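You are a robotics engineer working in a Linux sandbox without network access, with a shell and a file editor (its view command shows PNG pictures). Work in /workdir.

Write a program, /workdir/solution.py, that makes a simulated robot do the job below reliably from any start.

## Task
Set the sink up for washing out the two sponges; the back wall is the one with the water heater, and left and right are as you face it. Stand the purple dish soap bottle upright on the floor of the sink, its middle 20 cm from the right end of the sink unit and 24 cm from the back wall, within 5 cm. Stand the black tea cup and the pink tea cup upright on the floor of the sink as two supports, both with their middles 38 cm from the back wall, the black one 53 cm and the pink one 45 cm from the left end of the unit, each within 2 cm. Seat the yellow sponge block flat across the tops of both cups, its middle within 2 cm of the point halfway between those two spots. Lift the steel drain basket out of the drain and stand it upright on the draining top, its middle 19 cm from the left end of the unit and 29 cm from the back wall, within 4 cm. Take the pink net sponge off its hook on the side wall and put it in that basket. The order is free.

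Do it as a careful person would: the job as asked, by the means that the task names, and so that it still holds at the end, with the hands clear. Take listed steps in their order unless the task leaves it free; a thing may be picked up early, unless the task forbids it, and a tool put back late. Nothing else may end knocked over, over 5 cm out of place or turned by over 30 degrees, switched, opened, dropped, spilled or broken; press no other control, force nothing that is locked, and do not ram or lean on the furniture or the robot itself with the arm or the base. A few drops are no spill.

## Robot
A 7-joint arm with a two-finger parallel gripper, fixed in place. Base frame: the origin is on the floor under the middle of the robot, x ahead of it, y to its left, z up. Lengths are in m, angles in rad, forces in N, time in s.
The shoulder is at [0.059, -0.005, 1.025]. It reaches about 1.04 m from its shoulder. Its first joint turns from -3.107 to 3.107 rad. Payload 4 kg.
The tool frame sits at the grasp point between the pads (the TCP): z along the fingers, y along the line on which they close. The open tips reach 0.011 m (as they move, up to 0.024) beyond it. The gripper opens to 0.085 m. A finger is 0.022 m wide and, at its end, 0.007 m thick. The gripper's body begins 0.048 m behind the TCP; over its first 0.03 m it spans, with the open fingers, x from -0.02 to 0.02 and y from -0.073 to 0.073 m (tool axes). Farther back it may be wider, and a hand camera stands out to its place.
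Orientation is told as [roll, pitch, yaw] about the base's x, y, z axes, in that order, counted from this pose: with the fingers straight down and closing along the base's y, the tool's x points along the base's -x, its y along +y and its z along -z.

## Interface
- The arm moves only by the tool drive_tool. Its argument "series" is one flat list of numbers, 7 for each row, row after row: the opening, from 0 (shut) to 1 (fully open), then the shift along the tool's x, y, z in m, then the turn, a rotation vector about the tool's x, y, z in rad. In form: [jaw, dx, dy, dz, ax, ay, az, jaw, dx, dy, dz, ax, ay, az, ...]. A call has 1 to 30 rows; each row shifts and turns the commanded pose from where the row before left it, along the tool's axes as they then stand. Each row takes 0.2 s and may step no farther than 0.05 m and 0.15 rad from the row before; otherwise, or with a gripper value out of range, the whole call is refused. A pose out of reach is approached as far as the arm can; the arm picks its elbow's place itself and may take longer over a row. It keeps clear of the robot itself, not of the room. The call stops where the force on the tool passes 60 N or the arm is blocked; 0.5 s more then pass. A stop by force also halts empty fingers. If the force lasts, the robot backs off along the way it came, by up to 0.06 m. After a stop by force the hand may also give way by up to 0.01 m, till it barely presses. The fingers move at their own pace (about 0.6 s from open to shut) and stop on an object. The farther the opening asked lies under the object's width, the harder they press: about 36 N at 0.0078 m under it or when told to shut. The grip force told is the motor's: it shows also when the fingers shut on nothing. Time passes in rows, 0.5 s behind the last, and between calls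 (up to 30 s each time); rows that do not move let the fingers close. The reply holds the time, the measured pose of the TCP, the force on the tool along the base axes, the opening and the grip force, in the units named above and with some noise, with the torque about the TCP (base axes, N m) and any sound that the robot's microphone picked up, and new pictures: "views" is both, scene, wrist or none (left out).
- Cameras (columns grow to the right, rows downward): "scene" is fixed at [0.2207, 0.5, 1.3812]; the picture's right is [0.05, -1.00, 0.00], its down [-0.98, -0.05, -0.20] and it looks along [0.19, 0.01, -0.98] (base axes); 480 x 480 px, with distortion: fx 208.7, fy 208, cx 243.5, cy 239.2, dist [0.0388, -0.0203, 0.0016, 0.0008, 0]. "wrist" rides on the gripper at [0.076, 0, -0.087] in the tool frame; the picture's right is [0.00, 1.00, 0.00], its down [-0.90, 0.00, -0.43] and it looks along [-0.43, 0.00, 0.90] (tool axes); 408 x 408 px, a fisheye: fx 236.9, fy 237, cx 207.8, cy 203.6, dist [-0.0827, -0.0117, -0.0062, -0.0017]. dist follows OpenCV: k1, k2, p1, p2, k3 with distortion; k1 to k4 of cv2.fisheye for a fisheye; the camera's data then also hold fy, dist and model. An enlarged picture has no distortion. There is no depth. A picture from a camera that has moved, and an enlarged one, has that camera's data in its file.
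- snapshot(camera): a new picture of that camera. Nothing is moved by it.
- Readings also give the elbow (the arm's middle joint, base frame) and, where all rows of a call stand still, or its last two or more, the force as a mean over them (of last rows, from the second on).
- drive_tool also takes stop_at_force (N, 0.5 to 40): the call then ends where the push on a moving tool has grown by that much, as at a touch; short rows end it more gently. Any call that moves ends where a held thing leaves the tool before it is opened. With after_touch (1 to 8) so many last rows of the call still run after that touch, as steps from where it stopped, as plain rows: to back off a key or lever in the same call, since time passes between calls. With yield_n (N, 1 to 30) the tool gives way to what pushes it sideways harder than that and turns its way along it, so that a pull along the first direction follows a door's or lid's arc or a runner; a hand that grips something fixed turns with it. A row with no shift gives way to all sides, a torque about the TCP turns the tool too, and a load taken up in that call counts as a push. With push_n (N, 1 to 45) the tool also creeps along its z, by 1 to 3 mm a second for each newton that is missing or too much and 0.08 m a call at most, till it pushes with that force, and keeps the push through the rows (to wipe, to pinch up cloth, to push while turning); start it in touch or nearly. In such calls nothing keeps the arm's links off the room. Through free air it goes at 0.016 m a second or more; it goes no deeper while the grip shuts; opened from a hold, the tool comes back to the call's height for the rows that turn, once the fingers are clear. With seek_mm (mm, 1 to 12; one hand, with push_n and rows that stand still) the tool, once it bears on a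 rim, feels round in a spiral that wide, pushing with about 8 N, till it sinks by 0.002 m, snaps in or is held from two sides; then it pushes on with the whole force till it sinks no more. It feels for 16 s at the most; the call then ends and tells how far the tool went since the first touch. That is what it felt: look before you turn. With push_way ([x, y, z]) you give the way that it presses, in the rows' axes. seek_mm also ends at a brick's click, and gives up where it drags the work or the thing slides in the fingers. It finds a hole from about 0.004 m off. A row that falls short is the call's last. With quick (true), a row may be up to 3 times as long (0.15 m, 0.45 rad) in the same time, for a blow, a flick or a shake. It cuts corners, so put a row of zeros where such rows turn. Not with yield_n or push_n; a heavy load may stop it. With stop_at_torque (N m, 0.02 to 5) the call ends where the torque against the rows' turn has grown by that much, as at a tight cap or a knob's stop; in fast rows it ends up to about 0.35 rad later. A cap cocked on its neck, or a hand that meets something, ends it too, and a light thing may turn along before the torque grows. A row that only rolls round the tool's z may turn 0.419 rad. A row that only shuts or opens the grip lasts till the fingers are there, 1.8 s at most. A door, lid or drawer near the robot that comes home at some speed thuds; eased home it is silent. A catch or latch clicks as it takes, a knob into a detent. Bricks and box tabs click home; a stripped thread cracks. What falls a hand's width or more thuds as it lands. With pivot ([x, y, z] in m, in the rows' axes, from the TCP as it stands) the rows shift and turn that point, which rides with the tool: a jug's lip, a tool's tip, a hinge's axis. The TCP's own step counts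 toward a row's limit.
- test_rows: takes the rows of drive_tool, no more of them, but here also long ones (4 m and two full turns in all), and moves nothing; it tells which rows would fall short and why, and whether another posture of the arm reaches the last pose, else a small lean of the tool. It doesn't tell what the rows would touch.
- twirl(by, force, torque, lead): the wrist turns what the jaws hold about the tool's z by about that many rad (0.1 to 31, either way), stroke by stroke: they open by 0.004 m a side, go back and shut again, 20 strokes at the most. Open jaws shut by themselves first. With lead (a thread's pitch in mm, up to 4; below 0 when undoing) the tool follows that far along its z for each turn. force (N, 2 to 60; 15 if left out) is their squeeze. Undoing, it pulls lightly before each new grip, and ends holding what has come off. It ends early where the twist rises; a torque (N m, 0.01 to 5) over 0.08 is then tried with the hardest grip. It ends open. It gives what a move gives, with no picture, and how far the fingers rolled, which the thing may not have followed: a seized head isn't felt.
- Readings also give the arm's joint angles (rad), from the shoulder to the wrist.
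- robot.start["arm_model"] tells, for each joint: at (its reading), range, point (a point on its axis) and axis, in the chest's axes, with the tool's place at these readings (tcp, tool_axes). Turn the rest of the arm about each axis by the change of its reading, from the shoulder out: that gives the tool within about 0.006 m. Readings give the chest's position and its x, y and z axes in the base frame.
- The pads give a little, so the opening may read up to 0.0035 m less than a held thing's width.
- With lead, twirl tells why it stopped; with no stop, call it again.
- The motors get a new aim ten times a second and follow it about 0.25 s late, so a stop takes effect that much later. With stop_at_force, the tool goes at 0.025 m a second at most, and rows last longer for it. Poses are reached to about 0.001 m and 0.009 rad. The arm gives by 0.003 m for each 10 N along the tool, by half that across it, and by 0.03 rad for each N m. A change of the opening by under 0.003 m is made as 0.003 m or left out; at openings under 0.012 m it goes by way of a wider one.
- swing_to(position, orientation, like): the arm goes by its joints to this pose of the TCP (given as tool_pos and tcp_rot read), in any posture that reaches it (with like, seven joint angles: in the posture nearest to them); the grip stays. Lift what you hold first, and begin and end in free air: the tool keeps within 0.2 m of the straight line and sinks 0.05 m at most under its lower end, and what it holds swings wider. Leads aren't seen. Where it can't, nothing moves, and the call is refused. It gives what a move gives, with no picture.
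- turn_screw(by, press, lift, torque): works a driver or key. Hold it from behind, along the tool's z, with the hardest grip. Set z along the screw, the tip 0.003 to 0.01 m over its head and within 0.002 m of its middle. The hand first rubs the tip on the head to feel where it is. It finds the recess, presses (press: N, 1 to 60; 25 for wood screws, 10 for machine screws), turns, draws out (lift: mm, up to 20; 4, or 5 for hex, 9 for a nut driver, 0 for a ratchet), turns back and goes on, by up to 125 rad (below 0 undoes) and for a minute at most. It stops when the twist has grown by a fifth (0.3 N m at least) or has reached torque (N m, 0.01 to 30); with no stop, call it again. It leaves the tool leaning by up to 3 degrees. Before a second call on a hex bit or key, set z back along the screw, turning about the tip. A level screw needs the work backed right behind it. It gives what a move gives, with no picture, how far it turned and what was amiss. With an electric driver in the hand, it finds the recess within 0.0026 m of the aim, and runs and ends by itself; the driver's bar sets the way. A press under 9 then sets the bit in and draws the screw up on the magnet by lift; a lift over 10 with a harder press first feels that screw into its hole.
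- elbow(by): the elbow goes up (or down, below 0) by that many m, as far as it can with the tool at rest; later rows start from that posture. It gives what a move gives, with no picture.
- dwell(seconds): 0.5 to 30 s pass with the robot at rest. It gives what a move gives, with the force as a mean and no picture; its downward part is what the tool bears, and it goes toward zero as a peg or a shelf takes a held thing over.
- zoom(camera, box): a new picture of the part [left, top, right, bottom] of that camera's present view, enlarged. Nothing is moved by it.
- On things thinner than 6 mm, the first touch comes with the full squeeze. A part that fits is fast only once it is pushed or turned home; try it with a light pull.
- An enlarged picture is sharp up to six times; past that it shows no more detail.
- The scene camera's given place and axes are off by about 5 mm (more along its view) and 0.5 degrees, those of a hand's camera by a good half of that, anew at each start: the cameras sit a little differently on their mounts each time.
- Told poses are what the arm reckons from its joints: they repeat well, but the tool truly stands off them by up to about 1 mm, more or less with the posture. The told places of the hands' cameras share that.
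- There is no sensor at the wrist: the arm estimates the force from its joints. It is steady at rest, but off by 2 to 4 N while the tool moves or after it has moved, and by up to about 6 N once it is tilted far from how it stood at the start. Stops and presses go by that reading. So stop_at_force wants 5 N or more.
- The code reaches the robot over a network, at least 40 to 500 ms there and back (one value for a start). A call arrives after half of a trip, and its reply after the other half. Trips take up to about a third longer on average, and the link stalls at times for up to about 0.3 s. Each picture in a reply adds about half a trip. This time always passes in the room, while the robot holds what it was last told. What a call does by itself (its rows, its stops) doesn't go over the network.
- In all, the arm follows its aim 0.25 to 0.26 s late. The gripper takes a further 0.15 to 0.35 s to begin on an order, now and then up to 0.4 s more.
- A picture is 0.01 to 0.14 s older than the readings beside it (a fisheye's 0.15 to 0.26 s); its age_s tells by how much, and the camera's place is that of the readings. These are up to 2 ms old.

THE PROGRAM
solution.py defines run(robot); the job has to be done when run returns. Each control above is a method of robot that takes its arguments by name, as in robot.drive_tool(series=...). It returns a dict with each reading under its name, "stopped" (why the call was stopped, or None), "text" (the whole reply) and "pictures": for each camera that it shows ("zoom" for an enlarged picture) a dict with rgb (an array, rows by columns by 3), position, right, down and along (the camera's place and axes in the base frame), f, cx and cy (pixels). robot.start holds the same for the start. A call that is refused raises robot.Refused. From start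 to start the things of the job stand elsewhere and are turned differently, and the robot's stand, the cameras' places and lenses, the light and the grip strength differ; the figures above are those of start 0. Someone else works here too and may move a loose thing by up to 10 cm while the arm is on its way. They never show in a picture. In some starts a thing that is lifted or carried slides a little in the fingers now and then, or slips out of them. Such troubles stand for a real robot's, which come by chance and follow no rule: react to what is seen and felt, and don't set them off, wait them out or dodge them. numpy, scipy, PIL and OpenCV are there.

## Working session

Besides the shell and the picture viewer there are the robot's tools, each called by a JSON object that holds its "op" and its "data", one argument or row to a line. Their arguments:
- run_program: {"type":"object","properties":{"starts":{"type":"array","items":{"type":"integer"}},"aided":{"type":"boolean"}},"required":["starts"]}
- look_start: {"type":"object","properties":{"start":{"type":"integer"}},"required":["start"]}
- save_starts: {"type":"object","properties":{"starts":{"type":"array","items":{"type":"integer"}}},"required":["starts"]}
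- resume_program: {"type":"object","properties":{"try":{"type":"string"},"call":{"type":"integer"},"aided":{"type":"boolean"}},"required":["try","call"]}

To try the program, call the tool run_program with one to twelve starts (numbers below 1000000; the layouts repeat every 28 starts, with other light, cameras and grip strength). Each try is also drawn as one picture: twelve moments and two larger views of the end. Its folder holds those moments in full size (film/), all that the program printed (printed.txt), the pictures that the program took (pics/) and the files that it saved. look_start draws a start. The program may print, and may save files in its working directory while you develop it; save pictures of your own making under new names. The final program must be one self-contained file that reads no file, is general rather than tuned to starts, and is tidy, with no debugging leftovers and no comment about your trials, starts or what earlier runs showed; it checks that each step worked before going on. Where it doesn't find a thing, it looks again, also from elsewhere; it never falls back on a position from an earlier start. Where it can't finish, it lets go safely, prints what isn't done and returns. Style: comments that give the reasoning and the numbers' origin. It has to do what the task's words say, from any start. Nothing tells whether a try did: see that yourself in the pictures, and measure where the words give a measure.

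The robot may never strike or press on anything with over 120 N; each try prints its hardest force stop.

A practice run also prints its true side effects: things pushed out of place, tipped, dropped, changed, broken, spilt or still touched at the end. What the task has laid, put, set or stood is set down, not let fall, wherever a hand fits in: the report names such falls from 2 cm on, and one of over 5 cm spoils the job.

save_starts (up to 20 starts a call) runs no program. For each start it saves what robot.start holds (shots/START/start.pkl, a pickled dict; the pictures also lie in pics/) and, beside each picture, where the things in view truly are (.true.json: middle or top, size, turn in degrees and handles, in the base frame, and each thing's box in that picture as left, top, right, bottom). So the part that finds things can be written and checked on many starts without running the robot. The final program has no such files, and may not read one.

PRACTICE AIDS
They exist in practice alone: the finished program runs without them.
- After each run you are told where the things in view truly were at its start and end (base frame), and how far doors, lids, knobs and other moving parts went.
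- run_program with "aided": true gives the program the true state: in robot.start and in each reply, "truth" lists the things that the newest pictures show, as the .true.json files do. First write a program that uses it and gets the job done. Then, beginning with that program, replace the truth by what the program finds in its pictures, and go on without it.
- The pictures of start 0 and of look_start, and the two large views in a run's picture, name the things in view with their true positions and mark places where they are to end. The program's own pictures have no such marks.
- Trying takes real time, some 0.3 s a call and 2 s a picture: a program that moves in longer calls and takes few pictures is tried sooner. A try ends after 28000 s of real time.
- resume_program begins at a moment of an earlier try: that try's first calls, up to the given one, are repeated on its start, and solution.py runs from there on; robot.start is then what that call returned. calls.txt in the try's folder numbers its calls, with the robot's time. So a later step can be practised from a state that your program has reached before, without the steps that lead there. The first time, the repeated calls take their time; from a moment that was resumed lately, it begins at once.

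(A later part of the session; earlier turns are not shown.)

```bash
cd /workdir && cat src/c_things.py
```

```text
# ------------------------------------------------------------------------------------------------
# The loose things
# ------------------------------------------------------------------------------------------------
PALM = 0.030    # a thing that reaches farther behind the TCP meets the links, and the tips curl in


def rings(sections):
    """Points round a shape given as rounded rectangles: (z, half in x, half in y, corner radius)."""
    arc = heading(np.arange(16) * 22.5 + 11.25)
    return np.vstack([arc * c + np.sign(arc) * [a - c, b - c, 0] + z * UP for z, a, b, c in sections])


def hoop(poses, radius, z):
    """Points on a circle round each pose's axis, and the circle's direction at them."""
    out = heading(np.arange(0, 360, 10))
    return placed(poses, out * radius + z * UP), np.cross(UP, out) @ np.swapaxes(poses[..., :3, :3], -1, -2)


def tilt_of(pose):
    return np.degrees(np.arccos(np.clip(pose[..., 2, 2], -1, 1)))


def peaks(values, grid, count):
    """The grid's points where the values have their highest local maxima."""
    tops = (values == ndimage.maximum_filter(values, 7)) & (values > 0.1)
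    return grid[tops][np.argsort(-values[tops])[:count]]


# The ways in which a fit may shift (m) and turn (degrees) a thing, as its first steps.
ON_GROUND = np.array([[0.004, 0, 0, 0, 0, 0], [0, 0.004, 0, 0, 0, 0], [0, 0, 0, 0, 0, 8]])
ON_WALL = np.array([[0, 0.004, 0, 0, 0, 0], [0, 0, 0.004, 0, 0, 0]])


class Thing:
    """A loose thing. Its own frame has the origin in the middle of its foot and z along its axis."""

    sections = ()
    colour = None
    opening, squeeze = 0.085, 0.0   # the fingers' gap to go round it, and the gap asked for to hold it
    soft = False
    supports = ()                   # the things that it is to end on or in
    stances = [turn(X, 0)]          # the ways in which it can stand or lie
    yaws = np.arange(0, 180, 30)    # the turns on the ground that a search tries
    alike = np.array([0, 180])      # the turns about its axis that leave it as it is

    def __init__(self, name):
        self.name, self.pose, self.lost = name, None, True
        self.points = rings(self.sections)
        self.height, *self.half, self.corner = np.max(self.sections, 0)

    @property
    def middle(self):
        return self.pose[:3, 3] + self.pose[:3, 2] * self.height / 2

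    def distance(self, points):
        local = (points - self.middle) @ self.pose[:3, :3]
        return past_corner(outside(local, self.half, self.corner),
                           np.abs(local[..., 2]) - self.height / 2)

    def stands_at(self, spot, within):
        return norm(self.pose[:3, 3] - spot) < within and tilt_of(self.pose) < 10

    def rests(self):
        """Its poses on level ground, with its middle over the origin."""
        poses = np.array(self.stances) @ shift(-UP * self.height / 2)
        return shift(-placed(poses, self.points)[..., 2].min(1)[:, None] * UP) @ poses

    def at_rest(self, pose):
        """The pose that it settles in when it is let go in this one."""
        rests = self.rests()
        rest = rests[np.argmax(rests[:, 2, :3] @ pose[2, :3])]
        middle = placed(pose, UP[None] * self.height / 2)[0]
        bottom = placed(pose, self.points)[:, 2].min()
        level = min([DRAIN_SEAT_Z, *(z for z, _ in self.grounds(middle))], key=lambda z: abs(z - bottom))
        return shift([*middle[:2], level]) @ turn(UP, bearing((pose @ inv(rest))[:3, 0])) @ rest

    def way_off(self):
        """The shifts that free it, if lifting it straight up does not."""
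        return []

    # ---- Finding it ---------------------------------------------------------------------------
    def cover(self, view):
        """The outlines between which it hides what is behind it."""
        return [view.outline(placed(self.pose, self.points), [0.003])[0][0]]

    def cues(self, view, poses):
        """Its colour has to be just inside its outline and not just outside."""
        rims, _ = view.outline(placed(poses, self.points), [-0.009, -0.002, 0.009, 0.002])
        return [view.contrast(view.colours[self.colour], rims[:, :2], rims[:, 2:])]

    def score(self, view, poses):
        """The mean of its cues over the points seen, lowered where only a few of them are seen."""
        value, seen = np.mean([[part.reshape(len(poses), -1).mean(1) for part in cue]
                               for cue in self.cues(view, poses)], 0)
        return value / (seen + 0.15)

    def promise(self, view, grid, stance):
        """How likely each point of a level grid is to be its middle."""
        return cv2.GaussianBlur(view.sample(view.colours[self.colour] * view.clear, grid), (0, 0), 6)

    def grounds(self, points):
        """The levels that it may rest on, each with those of the points where it would fit."""
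        r = min(self.half)
        fits = (norm(points[..., :2] - DRAIN) > DRAIN_RADIUS + r) & (points[..., 0] < RIGHT_END - r)
        return [(TOP_Z, fits & (inside_bowl(points) < 0)), (FLOOR_Z, fits & (inside_bowl(points) > r))]

    def guesses(self, view):
        """Groups of poses that are worth a closer look, each with the ways of its fit."""
        grid = plane_grid([(LEFT_END + RIGHT_END) / 2, 0, 0], [0.48, 0.24], 0.003)
        for rest in self.rests():
            rise = placed(rest, UP[None] * self.height / 2)[0]
            for level, there in self.grounds(grid):
                feet = grid + UP * level
                for foot in peaks(self.promise(view, feet + rise, rest) * there, feet, 4):
                    poses = self.near(shift(foot), 2 * ON_GROUND, 1)[:, None] @ turn(UP, self.yaws) @ rest
                    yield poses.reshape(-1, 4, 4), ON_GROUND

    def ways(self):
        """The ways in which it may have left its last known pose."""
        return ON_GROUND

    def near(self, pose, ways, reach):
        """Poses round this one, up to so many first steps of the first two ways from it."""
        return shift(plane_grid(np.zeros(3), reach, 1)[..., :2].reshape(-1, 2) @ ways[:2, :3]) @ pose

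    def fit(self, view, guesses, ways):
        """The pose near the best of the guesses that the view bears out best, and its score."""
        start = guesses[self.score(view, guesses).argmax()]
        middle = shift(placed(start, UP[None] * self.height / 2)[0])

        def moved(amounts):
            twists = amounts @ ways
            return shift(twists[..., :3]) @ middle @ turn(twists[..., 3:]) @ inv(middle) @ start

        amounts, score = climb(lambda rows: self.score(view, moved(rows)), np.ones(len(ways)), 3)
        return moved(amounts), score

    def sightings(self, view):
        """The fits of all guesses, the one round its last known pose first."""
        groups = list(self.guesses(view))
        if self.pose is not None:
            groups.insert(0, (self.near(self.pose, self.ways(), 3), self.ways()))
        return [self.fit(view, *group) for group in groups]

    def find(self, view):
        """Its pose if the view shows it, else None.

        A thing scores 0.5 to 0.85 in plain view, and reflections and the like reach 0.44. Less is
        enough where it was last. Unless it is lost it is within the 10 cm that it may be moved.
        """
        best, least = None, 0.47
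        for pose, score in self.sightings(view):
            way = np.inf if self.pose is None else norm(pose[:3, 3] - self.pose[:3, 3])
            score += 0.14 * (way < 0.025 or pose[2, 3] < FLOOR_Z - 0.05)
            if score > least and (self.lost or way < 0.13):
                best, least = pose, score
        if best is None or self.pose is None:
            return best
        # Of the poses that look alike, the one nearest to the last keeps a chosen grip valid.
        alike = best @ turn(UP, self.alike)
        return alike[np.argmax(alike[:, :3, 0] @ self.pose[:3, 0])]

    def imprint(self, view, grid):
        """What it looks like on a grid, and where that is seen. Shadows leave its colour as it is."""
        return view.sample(view.colours[self.colour], grid) - 0.5, view.sample(view.clear, grid)


def deep_grip(top, half_length, side, pitch, short):
    """The hand, stopping short of a thing's axis, as far down as the near edge of its top allows."""
    a = np.radians(abs(pitch))
    depth = (PALM + short - half_length * np.sin(a)) / np.cos(a)
    return backed(hand_pose(UP * (top - depth), side, pitch), short)


class Bottle(Thing):
    sections = [(0, 0.020, 0.011, 0.004), (0.008, 0.028, 0.019, 0.011), (0.143, 0.028, 0.019, 0.011),
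                (0.152, 0.020, 0.011, 0.004), (0.189, 0.006, 0.006, 0.006)]
    colour = "purple"

    def cues(self, view, poses):
        """As for the others, but for the body alone and where the white cap does not hide it."""
        body = self.points[self.points[:, 2] < 0.16]
        rims, _ = view.outline(placed(poses, body), [-0.006, -0.002, 0.006, 0.002])
        value, seen = view.contrast(view.colours[self.colour], rims[:, :2], rims[:, 2:])
        sight, cap = rims[:, :2] - view.position, placed(poses, UP[None] * 0.165)[:, None] - view.position
        free = norm(np.cross(sight, cap)) > 0.018 * norm(sight)
        return [(value * free, seen * (0.3 + 0.7 * free))]

    def grips(self):
        """By the body rather than the cap, which leaves it room to slide."""
        for side, (length, width) in zip((0, 90, 180, 270), 2 * [self.half, self.half[::-1]]):
            for pitch, reluctance in ((40, 0), (55, 0.1), (-50, 2)):
                yield deep_grip(0.155, length, side, pitch, 0.012), 2 * width, reluctance

    def goals(self):
        return shift(BOTTLE_SPOT) @ turn(UP, np.arange(0, 360, 15))

    def done(self):
        return self.stands_at(BOTTLE_SPOT, 0.03)


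class Round(Thing):
    """A thing without a colour of its own, found by its rim."""

    def promise(self, view, grid, stance):
        rims = grid + UP * self.height / 2
        return outline_votes(edges_on_grid(view, rims)[0], circle(self.corner - 0.002), 0.003)

    def imprint(self, view, grid):
        edges, seen = edges_on_grid(view, grid)
        return edges, seen * (norm(grid - grid.mean((0, 1))) < self.corner + 0.005)


class Cup(Round):
    sections = [(0, 0.024, 0.024, 0.024), (0.02, 0.029, 0.029, 0.029), (0.078, 0.0325, 0.0325, 0.0325)]
    yaws, alike = np.zeros(1), np.arange(360)

    def __init__(self, name, spot, pink):
        super().__init__(name)
        self.spot, self.pink = spot, pink

    def cues(self, view, poses):
        """Inside, both cups are a warmer grey than the steel and grow darker with depth. The pink
        one's rim is lighter and redder than that, the black one's darker."""
        deep, inner, rim, around = (hoop(poses, r, self.height)[0] for r in (0.02, 0.0255, 0.0305, 0.039))
        outline, way = view.outline(placed(poses, self.points), [0])
        light, red = view.light / 0.15, view.red / 0.04
        cues = [view.trace(outline[:, 0], way), view.trace(*hoop(poses, self.corner, self.height)),
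                view.contrast(light, inner, deep)]
        if self.pink:
            return [*cues, view.contrast(light, rim, inner), *2 * [view.contrast(red, rim, inner)]]
        return [*cues, view.contrast(red, inner, around), *2 * [view.contrast(light, inner, rim)]]

    def grips(self):
        """At a pitch of 25 the camera looks straight into the cup."""
        for side in range(0, 360, 15):
            for pitch, reluctance in ((25, 0), (10, 0.3), (40, 0.2), (55, 1), (-50, 2)):
                yield deep_grip(self.height, self.corner, side, pitch, 0.004), 0.063, reluctance

    def goals(self):
        return shift(self.spot) @ turn(UP, np.arange(0, 360, 15))

    def done(self):
        return self.stands_at(self.spot, 0.009)


class Basket(Round):
    """Its x runs along the bail, a wire that spans the basket just over the rim."""

    sections = [(0, 0.048, 0.048, 0.048), (0.07, 0.06, 0.06, 0.06), (0.076, 0.046, 0.002, 0.002)]
    opening = 0.03
    yaws = np.arange(0, 180, 6)

    def cues(self, view, poses):
        """The wire is brighter than what is on either side of it."""
        wire = np.outer(np.linspace(-0.042, 0.042, 24), X) + UP * (self.height - 0.001)
        return [view.trace(*hoop(poses, 0.06, 0.07)),
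                *(view.contrast(view.light / 0.5, placed(poses, wire), placed(poses, wire + side * Y))
                  for side in (-0.005, 0.005))]

    def cover(self, view):
        return [*super().cover(view), hoop(self.pose, 0.058, 0.07)[0]]

    def guesses(self, view):
        yield from super().guesses(view)
        slack = plane_grid([*DRAIN, DRAIN_SEAT_Z], 0.006, 0.003).reshape(-1, 1, 3)
        yield (shift(slack) @ turn(UP, self.yaws)).reshape(-1, 4, 4), ON_GROUND

    def grips(self):
        """The hand rolls about the wire to keep off the heater's outlet above the drain."""
        for side in (0, 180):
            for roll in (-21, 0, 21):
                yield backed(hand_pose(UP * self.height, side, 0.0, roll), 0.006), 0.0036, 0

    def goals(self):
        """With the bail so, the hand that brings the net sponge has room over the bowl."""
        return shift(BASKET_SPOT) @ turn(UP, np.array([60, 75, 240, 255]))

    def done(self):
        return self.stands_at(BASKET_SPOT, 0.025)


class Net(Thing):
    """The net sponge, a pillow. Its x is its thickness and its z points to the ring."""

    sections = [(0, 0.008, 0.022, 0.008), (0.008, 0.014, 0.029, 0.012), (0.03, 0.020, 0.034, 0.016),
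                (0.085, 0.020, 0.034, 0.016), (0.104, 0.014, 0.029, 0.012), (0.12, 0.004, 0.005, 0.004)]
    colour, squeeze, soft = "pink", 0.038, True
    lookout = 0.30      # from so far short of its goal the camera sees the basket past it

    def __init__(self, name, basket):
        super().__init__(name)
        self.supports = [basket]

    def guesses(self, view):
        yield from super().guesses(view)
        # On its hook it hangs flat before the right wall, its middle 2.8 cm from the unit's end.
        wall = plane_grid(np.zeros(3), 0.3, 0.003)[..., [2, 0, 1]] + [RIGHT_END - 0.028, 0, TOP_Z + 0.4]
        for middle in peaks(self.promise(view, wall, None), wall, 2):
            yield self.near(shift(middle - UP * self.height / 2), ON_WALL, 4), ON_WALL

    def hangs(self):
        return self.middle[2] > TOP_Z + 0.2

    def ways(self):
        return ON_WALL if self.hangs() else ON_GROUND

    def way_off(self):
        """Up till the ring is slack, then out and up along the hook's rising end."""
        steps = [(0, 0.006), (0.008, 0.008), (0.018, 0.014), (0.05, 0.014)]
        return [[-out, 0, up] for out, up in steps] if self.hangs() else []

    def grips(self):
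        """Above what will be inside the basket, and pitched so that the camera misses the hook."""
        for side in (0, 180):
            yield backed(hand_pose(UP * 0.092, side, 60.0), 0.004), 0.04, 0

    def goals(self):
        """Upright in either half of the basket, beside the bail."""
        halves = turn(UP, np.array([90, 270]))[:, None] @ shift([0.027, 0, 0.003])
        return (self.supports[0].pose @ halves @ turn(UP, np.array([0, 180]))).reshape(-1, 4, 4)

    def done(self):
        if self.supports[0].lost:
            return False
        offset = self.middle - self.supports[0].pose[:3, 3]
        return norm(offset[:2]) < 0.045 and 0 < offset[2] < 0.078


class Block(Thing):
    sections = [(0, 0.049, 0.030, 0.004), (0.03, 0.049, 0.030, 0.004)]
    colour, squeeze, soft = "yellow", 0.044, True
    lookout = 0.10      # from so far short of its goal the camera sees both cups past it

    def __init__(self, name, cups):
        super().__init__(name)
        self.supports = cups
        self.spot = (BLACK_SPOT + PINK_SPOT) / 2 + UP * cups[0].height

    def grounds(self, points):
        return [*super().grounds(points), (self.spot[2], norm((points - self.spot)[..., :2]) < 0.05)]

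    def grips(self):
        """Across its width, with the tips just clear of what it lies on."""
        for side in (0, 180):
            for pitch, reluctance in ((0, 0), (20, 0.1), (-20, 0.3), (40, 0.5)):
                yield hand_pose(UP * 0.025, side, pitch), 0.044, reluctance

    def goals(self):
        return shift(self.spot) @ turn(UP, np.array([0, 180]))

    def done(self):
        return self.stands_at(self.spot, 0.011) and abs(self.pose[1, 0]) < 0.25


class Hold:
    """A thing in the fingers. Its looks right after the grip tell later how far it has slid."""

    def __init__(self, thing, hand, view):
        self.thing, self.last_place = thing, thing.pose
        self.pose = self.first_pose = inv(hand) @ thing.pose        # in the tool frame
        # The camera sees little more than its top, which is some 2 cm over the TCP at the most.
        level = min(placed(thing.pose, thing.points)[:, 2].max(), hand[2, 3] + 0.022)
        grid = plane_grid([*thing.middle[:2], level], 0.06, 0.0008)
        self.grid, self.imprint = placed(inv(hand), grid), thing.imprint(view, grid)

    @property
    def slide(self):
        return norm(self.pose[:3, 3] - self.first_pose[:3, 3])

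    def update(self, hand, view):
        """Finds the slide, down or along the pads, that makes it look most as it did."""
        ways, (first, first_seen) = np.array([-UP, np.cross(hand[:3, 1], UP)]), self.imprint

        def likeness(slide):
            now, seen = self.thing.imprint(view, placed(hand, self.grid) + slide @ ways)
            a, b = (image.ravel() * (seen * first_seen).ravel() for image in (first, now))
            return np.vdot(a, b).real / (norm(a) * norm(b) + 1e-9) - (slide[0] < 0)

        start = max(np.outer(np.arange(0, 0.05, 0.002), [1, 0]), key=likeness)
        change, _ = climb(lambda rows: np.array([likeness(start + r) for r in rows]), [0.002, 0.001], 1)
        self.pose = shift((start + change) @ ways @ hand[:3, :3]) @ self.first_pose
```

```bash
cd /workdir && cat src/d_arm.py
```

```text
# ------------------------------------------------------------------------------------------------
# The room, the hand, and ways of the one through the other
# ------------------------------------------------------------------------------------------------
FITTINGS = [            # fixed things as rods: one end, the other end, radius
    ((-0.027, 0.079, 0.91), (-0.033, 0.090, 0.99), 0.027),      # the heater's outlet and its lever
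    ((-0.033, 0.090, 0.99), (-0.124, 0.121, 1.00), 0.022),      # its hose
    ((-0.124, 0.121, 1.00), (-0.240, 0.180, 0.97), 0.022),
    ((0.040, 0.220, 0.93), (0.135, 0.140, 0.91), 0.018),        # the cold tap's spout
]
LID = np.array([-0.564, 0.182]), 0.069, 0.826       # the drain's lid on the top: middle, radius, top
FULL_GAP = 0.085
UPPER_ARM, FOREARM, HAND_LENGTH = 0.42, 0.314, 0.31     # between the joints of the arm's model
MARGIN = 0.04           # kept on the way: a held thing may slide down by some 3 cm unnoticed


def room_distance(points):
    """The signed distance of points from the unit, the walls and all that is fixed to them."""
    x, y, z = np.moveaxis(points, -1, 0)
    # The bowl's wall draws in by 1.5 cm at half depth, and a chamfer stands for its fillet.
    wall, floor = inside_bowl(points) - 0.015 * np.clip((TOP_Z - z) / 0.08, 0, 1), z - FLOOR_Z
    distances = [
        past_corner(wall, z - TOP_Z), past_corner((wall + floor - 0.03) / np.sqrt(2), z - TOP_Z),
        past_corner(DRAIN_RADIUS - norm(points[..., :2] - DRAIN), floor),
        past_corner(norm(points[..., :2] - LID[0]) - LID[1], z - LID[2]),
        x - (LEFT_END - 0.008), RIGHT_END + 0.002 - x, 0.255 - y,       # walls and back ledge
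        past_corner(0.19 - y, 0.85 - z),                                # taps, cocks and pipes
        past_corner(past_corner(0.145 - y, 1.0 - z), np.abs(x + 0.25) - 0.15),      # heater
        past_corner(past_corner(0.03 - y, 1.3 - z), x + 0.41)]                      # cloths
    for a, b, radius in FITTINGS:
        offset, along = points - a, np.subtract(b, a)
        share = np.clip(offset @ along / (along @ along), 0, 1)
        distances.append(norm(offset - share[..., None] * along) - radius)
    return np.min(distances, 0)


def hand_balls(gap):
    """Balls (x, y, z, radius; tool frame) that cover the fingers, the camera and the wrist."""
    y, tip = gap / 2, 0.024 - 0.013 * (gap / FULL_GAP) ** 2     # the tips advance as they close
    side = [(-0.006, y + 0.004, tip - 0.005, 0.005), (0.006, y + 0.004, tip - 0.005, 0.005),
            (0, y + 0.006, tip - 0.022, 0.010), (0, y + 0.012, tip - 0.043, 0.014),
            (0, 0.035 + 0.44 * y, -0.063, 0.020), (0, 0.043, -0.09, 0.021),
            (0, 0.018, -0.07, 0.022), (0.056, 0.026, -0.158, 0.026)]
    middle = [(0.076, 0, -0.092, 0.023), (0.05, 0, -0.112, 0.02), (0.06, 0, -0.158, 0.026),
              (0, 0, -0.115, 0.042), (-0.045, 0, -0.125, 0.02)]
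    wrist = [(0, 0, z, 0.047) for z in (-0.16, -0.21, -0.26, -0.31)]
    return np.array(side + [(a, -b, c, r) for a, b, c, r in side] + middle + wrist)


def clearances(poses, balls, things):
    """For each pose and each of the balls that ride with it: the gap to the room and the things."""
    points = placed(poses, balls[:, :3])
    return np.min([room_distance(points), *(t.distance(points) for t in things)], 0) - balls[:, 3]


def hand_pose(position, side=0.0, pitch=0.0, roll=0.0):
    """The hand with its camera on that side (a bearing); with no pitch or roll it points down.

    Pitch leans the wrist back from the camera's side, so that the camera comes to lie on top.
    """
    lean = np.multiply.outer(roll, X) - np.multiply.outer(pitch, Y)
    return shift(position) @ turn(UP, side) @ turn(lean) @ np.diag([1.0, -1, -1, 1])


def backed(pose, distance):
    """The hand's pose drawn back along its fingers."""
    return pose @ shift(np.multiply.outer(distance, -UP))


def hand_numbers(pose):
    """The arguments of hand_pose for a pose: x, y, z, side, pitch, roll.

    The side is counted from -90 to 270, so that no way leads the camera past the robot's own
    bearing, where the last joint ends.
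    """
    up = pose[..., 2, :3] * [1, -1, -1]
    angle = np.degrees(np.arccos(np.clip(up[..., 2], -1, 1)))
    pitch, roll = (up[..., i] * angle / (norm(up[..., :2]) + 1e-12) for i in (0, 1))
    side = bearing((pose @ inv(hand_pose(np.zeros(3), 0.0, pitch, roll)))[..., :3, 0])
    return np.concatenate([pose[..., :3, 3], np.stack([wrapped(side - 90) + 90, pitch, roll], -1)], -1)


def from_numbers(numbers):
    return hand_pose(numbers[..., :3], *np.moveaxis(numbers[..., 3:], -1, 0))


HOME = hand_pose([-0.15, -0.17, 1.08], 180.0)   # free air in front of the unit's middle


class Arm:
    """The robot, driven in the unit's frame."""

    def __init__(self, robot):
        self.robot, self.reply = robot, robot.start
        self.frame = np.eye(4)                      # the unit's pose in the base frame
        self.opening = min(self.gap, FULL_GAP)      # what the fingers were last asked for

    @property
    def gap(self):
        return self.reply["finger_gap"]

    @property
    def hand(self):
        pose = shift(self.reply["tool_pos"])
        pose[:3, :3] = Rotation.from_euler("xyz", self.reply["tcp_rot"]).as_matrix() * [-1, 1, -1]
        return inv(self.frame) @ pose

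    def holding(self):
        """The motor's force shows also when the fingers have shut on nothing, so the gap counts too."""
        return self.reply["grasp_force"] > 1 and self.gap > 0.0015

    def look(self):
        """A picture of the hand camera, taken once the hand is at rest."""
        return View(self.robot.snapshot(camera="wrist")["pictures"]["wrist"], self.frame, self.gap)

    def awkwardness(self, poses):
        """0 for poses that the arm takes with ease, elbow up; about 1 where it no longer can."""
        model = self.robot.start["arm_model"]
        shoulder = placed(inv(self.frame), np.add([model["point"][1]], self.reply["chest position"]))
        fingers = poses[..., :3, 2]
        reach = poses[..., :3, 3] - HAND_LENGTH * fingers - shoulder[0]
        span, level, out = norm(reach), norm(reach[..., :2]), bearing(reach)
        corner = (span ** 2 + FOREARM ** 2 - UPPER_ARM ** 2) / (2 * span * FOREARM)
        slope = np.arctan2(reach[..., 2], level) - np.arccos(np.clip(corner, -1, 1))
        ahead, aside = ((fingers * heading(out + a)).sum(-1) for a in (0, 90))
        along = ahead * np.cos(slope) + fingers[..., 2] * np.sin(slope)
        under = ahead * np.sin(slope) - fingers[..., 2] * np.cos(slope)
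        excesses = [(span - 0.68) / 0.045, (0.30 - span) / 0.05,    # elbow straight, or folded
                    (0.18 - level) / 0.12,                          # wrist over the shoulder
                    (0.35 - under - np.abs(aside)) / 0.4,           # wrist straight or bent up
                    (-0.2 - along) / 0.2,                           # wrist folded
                    (np.abs(hand_numbers(poses)[..., 3] - out) - 130) / 35]     # last joint's ends
        return (np.maximum(excesses, 0) ** 2).sum(0)

    def follow(self, poses, **options):
        """Drives a row to each of the poses. Gives why it was stopped, or None."""
        for first in range(0, len(poses), 30):
            chain = np.concatenate([[self.hand], poses[first:first + 30]])
            steps = inv(chain[:-1]) @ chain[1:]
            rows = np.column_stack([np.full(len(steps), self.opening / FULL_GAP), steps[:, :3, 3],
                                    np.radians(turn_of(steps))])
            self.reply = self.robot.drive_tool(series=rows.ravel().tolist(), **options)
            if self.reply["stopped"]:
                break
        return self.reply["stopped"]

    def line(self, target, step=0.01, **options):
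        """Moves straight to the pose at an even pace, step m in a row."""
        start = self.hand
        way, spin = target[:3, 3] - start[:3, 3], turn_of(inv(start) @ target)
        count = int(max(norm(way) / step, norm(spin) / 3)) + 1
        shares = np.arange(1, count + 1) / count
        return self.follow(shift(np.outer(shares, way)) @ start @ turn(spin, shares), **options)

    def set_fingers(self, opening):
        """Five rows cover the gripper's delay and its whole stroke."""
        self.opening = opening
        self.follow(np.array([self.hand] * 5))

    def swing_home(self):
        """Goes to HOME by the joints, into the plain posture: elbow up, forearm not twisted."""
        pose = self.frame @ HOME
        out = np.radians(bearing(pose[:3, 3]))
        like = [out, 0.2, 0.0, 1.55, 0.0, 1.4, np.radians(wrapped(bearing(pose[:3, 0]))) - out]
        angles = Rotation.from_matrix(pose[:3, :3] * [-1, 1, -1]).as_euler("xyz")
        self.reply = self.robot.swing_to(position=pose[:3, 3].tolist(), orientation=angles.tolist(),
                                         like=[float(a) for a in like])

    def raise_elbow(self):
        """Over many rows the elbow sinks to one side, where it would come near a wall."""
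        if abs(self.reply["joint angles"][2]) > 0.45:
            self.reply = self.robot.elbow(by=0.3)

    def twisted(self):
        """Whether the forearm has rolled far from the plain posture."""
        return abs(self.reply["joint angles"][4]) > 2.3

    def plan(self, target, balls, things):
        """A short way to the pose that keeps MARGIN where it can, as a list of hand_numbers.

        The way is a chain of points that pull on each other like a rubber band, while all that
        is too near pushes them off. So a held thing skims low over whatever is in its way.
        """
        scale = np.array([1, 1, 1, 0.002, 0.004, 0.004])    # m that a degree counts for
        start, end, home = hand_numbers(np.array([self.hand, target, HOME])) * scale
        length = norm(end - start) + 0.05
        count = int(np.clip(length / 0.025, 6, 32))

        def pressure(points):
            poses = from_numbers(points / scale)
            near = np.maximum(MARGIN - clearances(poses, balls, things), 0)
            return (1000 * (near ** 2).sum(-1) + 10 * self.awkwardness(poses)) * length / count

        def energy(inner):
            inner = inner.reshape(-1, 6)
            links = np.diff([start, *inner, end], axis=0)
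            pressures = pressure(inner + 1e-5 * np.eye(7, 6, -1)[:, None])
            slope = (pressures[1:] - pressures[0]).T / 1e-5
            slope -= 2 * np.diff(links, axis=0) * count / length
            return (links ** 2).sum() * count / length + pressures[0].sum(), slope.ravel()

        shares = np.arange(1, count)[:, None] / count
        straight, bulge = start + shares * (end - start), 4 * shares * (1 - shares)
        ends = clearances(np.array([self.hand, target]), balls, things).min()
        ways = []
        for detour in (0.1 * np.eye(6)[2], home - (start + end) / 2, np.zeros(6)):
            found = optimize.minimize(energy, (straight + bulge * detour).ravel(), jac=True,
                                      method="L-BFGS-B", options={"maxiter": 60, "ftol": 1e-4})
            way = np.array([start, *found.x.reshape(-1, 6), end]) / scale
            dense = from_numbers(between(way, np.linspace(0, count, 4 * count)))
            if clearances(dense, balls, things).min() > min(0.015, ends - 0.003):
                ways.append((found.fun, way))
                if found.fun < 2 * length:
                    break
        if not ways:
            raise Trouble("found no free way")
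        return min(ways, key=lambda w: w[0])[1]

    def travel(self, target, balls, things, pace=1.0):
        """Goes to the pose round all that is in the way. Gives why it was stopped, or None."""
        way = self.plan(target, balls, things)
        links = np.diff(way, axis=0)
        # 2.8 cm or 5 degrees in a mean row: the fastest row is then still within the limits.
        rows = np.r_[0, np.cumsum(np.maximum(norm(links[:, :3]) / 0.028, norm(links[:, 3:]) / 5))]
        total = rows[-1] / pace + 3
        calls = int(total / 30) + 1
        for call in range(calls):
            shares = np.linspace(0, 1, int(total / calls) + 2)[1:]
            eased = (call + shares ** 2 * (3 - 2 * shares)) / calls * rows[-1]
            poses = from_numbers(between(way, np.interp(eased, rows, np.arange(len(way)))))
            stopped = self.follow(poses)
            if stopped:
                return stopped
            if norm(self.hand[:3, 3] - poses[-1, :3, 3]) > 0.008:
                return "the arm fell short"
            self.raise_elbow()
        return None


def between(rows, indices):
    """The rows of an array at indices that need not be whole."""
    return np.column_stack([np.interp(indices, np.arange(len(rows)), c) for c in rows.T])
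```

```bash
cd /workdir && cat src/e_job.py
```

```text
# ------------------------------------------------------------------------------------------------
# The job
# ------------------------------------------------------------------------------------------------
STAND_OFF = 0.09        # from here the camera has the whole thing in view and the tips are clear
SURVEY = [hand_pose([-0.05, -0.21, 1.04], 90.0, 27.0),      # the bowl
          hand_pose([-0.33, -0.12, 1.07], 140.0, 30.0),     # the draining top
          hand_pose([0.16, -0.10, 1.22], 5.0, 60.0)]        # the right wall
PLACES = [(-0.48, -0.08, TOP_Z), (-0.45, 0.1, TOP_Z), (-0.15, 0, FLOOR_Z), (0.15, 0, FLOOR_Z)]


class Job:
    def __init__(self, robot):
        self.robot, self.arm = robot, Arm(robot)
        cups = [Cup("pink cup", PINK_SPOT, pink=True), Cup("black cup", BLACK_SPOT, pink=False)]
        basket = Basket("drain basket")
        # The tall bottle goes first; the cups then clear the top for the basket.
        self.things = [Bottle("soap bottle"), *cups, basket, Net("net sponge", basket),
                       Block("yellow sponge", cups)]
        self.hold = None

    def run(self):
        try:
            self.find_unit()
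            self.survey()
            for _ in range(3):
                for thing in self.things:
                    self.settle(thing)
                self.survey()
                if not self.undone():
                    break
            self.go(HOME)
        except (Trouble, self.robot.Refused) as trouble:
            print(f"Stopped: {trouble}")
        print(f"Not done: {', '.join(self.undone())}" if self.undone() else "All is in place.")

    def undone(self):
        return [t.name for t in self.things if t.lost or not t.done()]

    def settle(self, thing):
        """Brings one thing to its place, with several attempts."""
        for _ in range(5):
            try:
                if thing.lost:
                    self.search(thing)
                if thing.done() or any(s.lost or not s.done() for s in thing.supports):
                    return
                for other in self.in_the_way(thing):
                    self.move(other, self.free_spots(other))
                self.move(thing, thing.goals())
            except (Trouble, self.robot.Refused) as trouble:
                print(f"{thing.name}: {trouble}")
                if self.hold:
                    self.put_aside()

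    # ---- Looking ------------------------------------------------------------------------------
    def find_unit(self):
        """A first guess leads the hand over the bowl, where the whole rim has to bear it out."""
        shots = [(self.robot.start["pictures"]["wrist"], self.arm.gap)]
        for _ in range(3):
            self.arm.frame = guess_sink([View(picture, np.eye(4), gap) for picture, gap in shots])
            self.arm.frame = self.arm.frame @ fit_sink(View(shots[0][0], self.arm.frame, shots[0][1]))[0]
            self.arm.swing_home()
            self.go(SURVEY[0])
            view = self.arm.look()
            correction, score = fit_sink(view)
            if score > 0.55:
                self.arm.frame = self.arm.frame @ correction
                return
            shots = [(view.picture, view.gap), *shots,
                     (self.robot.snapshot(camera="scene")["pictures"]["scene"], None)]
        raise Trouble("the sink unit was not found")

    def locate(self, thing, view, slack=0.0):
        """Whether the view shows the thing. Its pose changes only if it is off by over slack."""
        hiders = [other for other in self.others(thing) if not other.lost and (
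            thing.lost or norm(other.middle - view.position) < norm(thing.middle - view.position) + 0.04)]
        pose = thing.find(view.without(hiders))
        if pose is None:
            return False
        if thing.lost or norm(pose[:3, 3] - thing.pose[:3, 3]) >= slack:
            thing.pose = pose
        thing.lost = False
        return True

    def observe(self, things):
        """Takes a picture and gives those of the things that it shows. From afar a thing may seem
        off by a centimetre, which must not undo what was seen of it from close by."""
        view = self.arm.look()
        return [thing for thing in things if self.locate(thing, view, slack=0.014)]

    def survey(self):
        """Looks the unit over. What is not seen counts as lost, unless the job has covered it."""
        unseen = list(self.things)
        for pose in SURVEY:
            self.go(pose)
            seen = self.observe(self.things)
            covered = [s for thing in seen if thing.done() for s in thing.supports]
            unseen = [thing for thing in unseen if thing not in seen + covered]
            if not unseen:
                break
        for thing in unseen:
            thing.lost = True

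    def search(self, thing):
        """Looks where the thing was last, then all over the unit, from two sides each."""
        last = [] if thing.pose is None else self.viewpoints(thing.middle, 0.2)
        for pose in [*last, *SURVEY, *(p for place in PLACES for p in self.viewpoints(place, 0.28))]:
            self.go(pose)
            if self.locate(thing, self.arm.look()):
                return
        raise Trouble("not found")

    def viewpoints(self, point, distance):
        poses = backed(hand_pose(point, np.arange(0, 181, 45), np.array([[10], [30], [60]])), distance)
        costs = self.hardship(poses, [FULL_GAP], self.others()) + [[0.1], [0], [0.5]]
        return [poses[costs[:, i].argmin(), i] for i in np.argsort(costs.min(0))[:2]
                if np.isfinite(costs[:, i].min())]

    # ---- Choosing and moving ------------------------------------------------------------------
    def others(self, *left_out):
        """The things to keep clear of; a lost one still counts where it was last."""
        held = self.hold and self.hold.thing
        return [t for t in self.things if t.pose is not None and t not in (held, *left_out)]

    def load(self):
        """The held thing as balls of no size, in the tool frame."""
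        points = placed(self.hold.pose, self.hold.thing.points[::2]) if self.hold else np.zeros((0, 3))
        return np.column_stack([points, np.zeros(len(points))])

    def go(self, pose):
        """Takes the hand to a pose; by way of HOME if it is empty and the arm's posture is bad."""
        if norm(pose - self.arm.hand).max() < 0.002:
            return
        balls, pace = np.vstack([hand_balls(self.arm.gap), self.load()]), 0.8 if self.hold else 1
        if self.hold or not self.arm.twisted():
            stopped = self.arm.travel(pose, balls, self.others(), pace)
            if not stopped:
                return
            if self.hold:
                self.check_hold()
                raise Trouble(stopped)
        stopped = self.arm.travel(HOME, balls, self.others())
        if not stopped:
            self.arm.swing_home()
            stopped = self.arm.travel(pose, balls, self.others())
        if stopped:
            raise Trouble(stopped)

    def hardship(self, poses, gaps, things):
        """How hard it is for the hand to work at these poses and to come and go along its fingers."""
        balls = np.vstack([hand_balls(gap) for gap in gaps])
        line = backed(poses[..., None, :, :], np.linspace(0, STAND_OFF, 4))
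        room = clearances(line, balls, things)
        # The fingers have to go near the ground; the rest of the hand should keep well off.
        wanted = np.where(balls[:, 3] < 0.012, 0.012, 0.03)
        tight = (np.maximum(1 - room / wanted, 0) ** 2).max((-1, -2))
        awkward = self.arm.awkwardness(line).max(-1)
        return np.where((tight > 1) | (awkward > 1.5), np.inf, 3 * tight + 3 * awkward)

    def best_grip(self, thing, goals, left_out=()):
        """The grip that suits best both where the thing is and where it is to go, or None."""
        grips, widths, costs = (np.array(column) for column in zip(*thing.grips()))
        gaps = thing.opening, widths.min()
        picks, places = thing.pose @ grips, goals[:, None] @ grips
        twist = np.abs(hand_numbers(places)[..., 3] - hand_numbers(picks)[..., 3]) / 300
        costs = costs + self.hardship(picks, gaps, self.others(thing, *thing.supports, *left_out)) + np.min(
            twist + self.hardship(places, gaps, self.others(thing, *thing.supports, *left_out)), 0)
        return (grips[costs.argmin()], widths[costs.argmin()]) if np.isfinite(costs.min()) else None

    def best_place(self, goals):
        """The hand's pose for the best of the held thing's goals."""
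        thing, places = self.hold.thing, goals @ inv(self.hold.pose)
        costs = np.abs(hand_numbers(places)[:, 3] - hand_numbers(self.arm.hand)[3]) / 300
        costs += self.hardship(places, (thing.opening, self.arm.gap), self.others(*thing.supports))
        if not np.isfinite(costs.min()):
            raise Trouble("no room for the hand at the goal")
        return places[costs.argmin()]

    def above(self, pose):
        """The lowest pose straight over this one from which the held thing is free to travel."""
        poses = shift(np.outer(np.arange(0.04, 0.16, 0.01), UP)) @ pose
        room = clearances(poses, self.load(), self.others()).min(-1)
        return poses[np.argmax(room >= min(0.025, room.max() - 0.003))]

    def in_the_way(self, thing):
        """What rests on the thing or at its goal, else a neighbour that leaves the hand no room."""
        goals, others = thing.goals(), self.others(thing, *thing.supports)
        points = placed(np.array([shift(0.01 * UP) @ thing.pose, goals[0]]), thing.points)
        found = [other for other in others if other.distance(points).min() < 0.002]
        if not found and not self.best_grip(thing, goals):
            found = [other for other in others if self.best_grip(thing, goals, [other])][:1]
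        return found

    def free_spots(self, thing):
        """Poses near the thing on flat ground that is clear of the others and of all the goals."""
        spots = plane_grid([(LEFT_END + RIGHT_END) / 2, 0, 0], [0.48, 0.24], 0.03).reshape(-1, 3)
        spots[:, 2] = ground_z(spots)
        over = spots + 0.07 * UP
        free = (np.abs(inside_bowl(spots)) > 0.07) & (spots[:, 1] > FRONT_EDGE + 0.07)
        free &= (room_distance(over) > 0.065) & (norm(spots[:, :2] - DRAIN) > 0.13)
        for spot in (BOTTLE_SPOT, BLACK_SPOT, PINK_SPOT, BASKET_SPOT):
            free &= norm(spots - spot) > 0.12
        for other in self.others(thing):
            free &= other.distance(spots + 0.03 * UP) > 0.08
        if not free.any():
            raise Trouble(f"no free spot for the {thing.name}")
        spots = spots[free][np.argsort(norm(spots[free] - thing.middle))[:6]]
        return (shift(spots)[:, None] @ turn(UP, np.arange(0, 360, 45)) @ thing.rests()[0]).reshape(-1, 4, 4)

    # ---- Handling -----------------------------------------------------------------------------
    def move(self, thing, goals):
        self.pick(thing, goals)
        self.lift()
        self.carry(goals)
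        self.let_go()
        if not self.locate(thing, self.arm.look()):
            thing.lost = True

    def pick(self, thing, goals):
        for _ in range(4):
            choice = self.best_grip(thing, goals)
            if not choice:
                raise Trouble("no room for the hand")
            grip, width = choice
            self.arm.opening = thing.opening
            self.go(backed(thing.pose @ grip, STAND_OFF))
            if self.close_in(thing, grip):
                break
            if thing.lost:
                self.search(thing)
        else:
            raise Trouble("could not get the fingers round it")
        self.arm.set_fingers(thing.squeeze)
        if abs(self.arm.gap - width) > min(0.008, 0.6 * width) or not self.arm.holding():
            self.withdraw(thing)
            thing.lost = True
            raise Trouble("the fingers did not close on it")
        hand = self.arm.hand
        thing.pose = shift(hand[:3, 1] * (inv(grip) - inv(hand) @ thing.pose)[1, 3]) @ thing.pose
        self.hold = Hold(thing, hand, self.arm.look())      # the fingers have centred it

    def close_in(self, thing, grip):
        """Brings the fingers round the thing in stages, with a look at each: it may be moved at
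        any time. Backs off and gives False if it is no longer where the hand is going."""
        start = self.arm.hand
        for distance, slack in ((STAND_OFF / 2, 0.02), (0, 0.008), (0, 0.007)):
            expected, view = thing.pose @ grip, self.arm.look()
            if not self.locate(thing, view):
                thing.lost = True
                break
            for other in self.others(thing):
                if not other.lost and norm(other.middle - thing.middle) < 0.25:
                    self.locate(other, view, slack=0.02)
            change = inv(expected) @ thing.pose @ grip
            if norm(change[:3, 3]) > slack or norm(turn_of(change)) > 10 + 500 * slack:
                break
            target = backed(thing.pose @ grip, distance)
            if distance or norm(target[:3, 3] - self.arm.hand[:3, 3]) > 0.02:
                obstacles = self.others(thing, *thing.supports)
                if clearances(thing.pose @ grip, hand_balls(self.arm.gap), obstacles).min() < -0.003:
                    break
                if self.arm.line(target, step=0.005, stop_at_force=10):
                    break
        else:
            return True
        self.arm.line(start)
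        return False

    def check_hold(self):
        """Measures how the thing now sits in the fingers."""
        thing = self.hold.thing
        if not self.arm.holding():
            thing.pose, thing.lost = self.hold.last_place, True
            self.hold = None
            self.withdraw(thing)
            raise Trouble("it slipped out of the fingers")
        self.hold.update(self.arm.hand, self.arm.look())

    def lift(self):
        thing, start = self.hold.thing, self.arm.hand
        poses = [shift(step) @ start for step in thing.way_off()] or [self.above(start)]
        for pose in poses:
            stopped = self.arm.line(pose, step=0.003 if len(poses) > 1 else 0.01)
            if stopped:
                break
        self.check_hold()
        if len(poses) == 1 and (stopped or self.hold.slide > 0.015):
            self.set_down(shift(thing.pose[:3, 3] - (self.arm.hand @ self.hold.pose)[:3, 3]) @ self.arm.hand)
            self.let_go()
            raise Trouble("it did not come up well, so it is gripped anew")

    def carry(self, goals):
        thing = self.hold.thing
        if thing.supports:
            self.check_supports(self.best_place(goals))
        for _ in range(4):
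            self.go(self.above(self.best_place(goals)))
            before = self.hold.pose
            self.check_hold()
            if norm((self.hold.pose - before)[:3, 3]) < 0.012:
                break
        self.set_down(self.best_place(goals))

    def check_supports(self, place):
        """Looks past the held thing at what it is to go on: that too may have been moved."""
        thing = self.hold.thing
        self.go(shift(0.13 * UP - thing.lookout * heading(hand_numbers(place)[3])) @ place)
        self.observe(thing.supports)
        if not all(support.done() for support in thing.supports):
            raise Trouble("what it goes on is out of place")

    def set_down(self, target):
        """Lowers the held thing till the ground takes it. A sponge gives too little force for that,
        and goes just to its height."""
        soft = self.hold.thing.soft
        self.arm.line(shift(UP * (self.arm.hand[2, 3] - target[2, 3])) @ target)
        height = np.inf
        for _ in range(4):
            stopped = self.arm.line(shift(-UP * (0.002 if soft else 0.02)) @ target, step=0.0025, stop_at_force=7)
            last, height = height, self.arm.hand[2, 3] - target[2, 3]
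            # An early stop may be noise in the force; a second one at the same height is not.
            if not stopped or height < 0.004 or last - height < 0.002:
                break
        if not self.arm.holding():
            self.check_hold()
        if height > 0.02 or not (stopped or soft):
            self.arm.line(self.above(target))
            raise Trouble("did not feel the ground where it should be")

    def let_go(self):
        thing = self.hold.thing
        thing.pose, self.hold = thing.at_rest(self.arm.hand @ self.hold.pose), None
        self.withdraw(thing)

    def withdraw(self, thing):
        self.arm.set_fingers(thing.opening)
        self.arm.line(backed(self.arm.hand, STAND_OFF), step=0.015)

    def put_aside(self):
        """Gets rid of the held thing without a fall: on a free spot, else on what is under it."""
        thing = self.hold.thing
        thing.pose = self.arm.hand @ self.hold.pose
        try:
            goals = self.free_spots(thing)
            self.go(self.above(self.best_place(goals)))
            self.check_hold()
            self.set_down(self.best_place(goals))
        except (Trouble, self.robot.Refused):
            if not self.hold:
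                return
            points = placed(self.arm.hand, self.load()[:, :3])
            drop = (points[:, 2] - ground_z(points)).min() + 0.005
            self.arm.line(shift(-drop * UP) @ self.arm.hand, step=0.004, stop_at_force=7)
        self.let_go()
        thing.lost = True


def run(robot):
    Job(robot).run()
```

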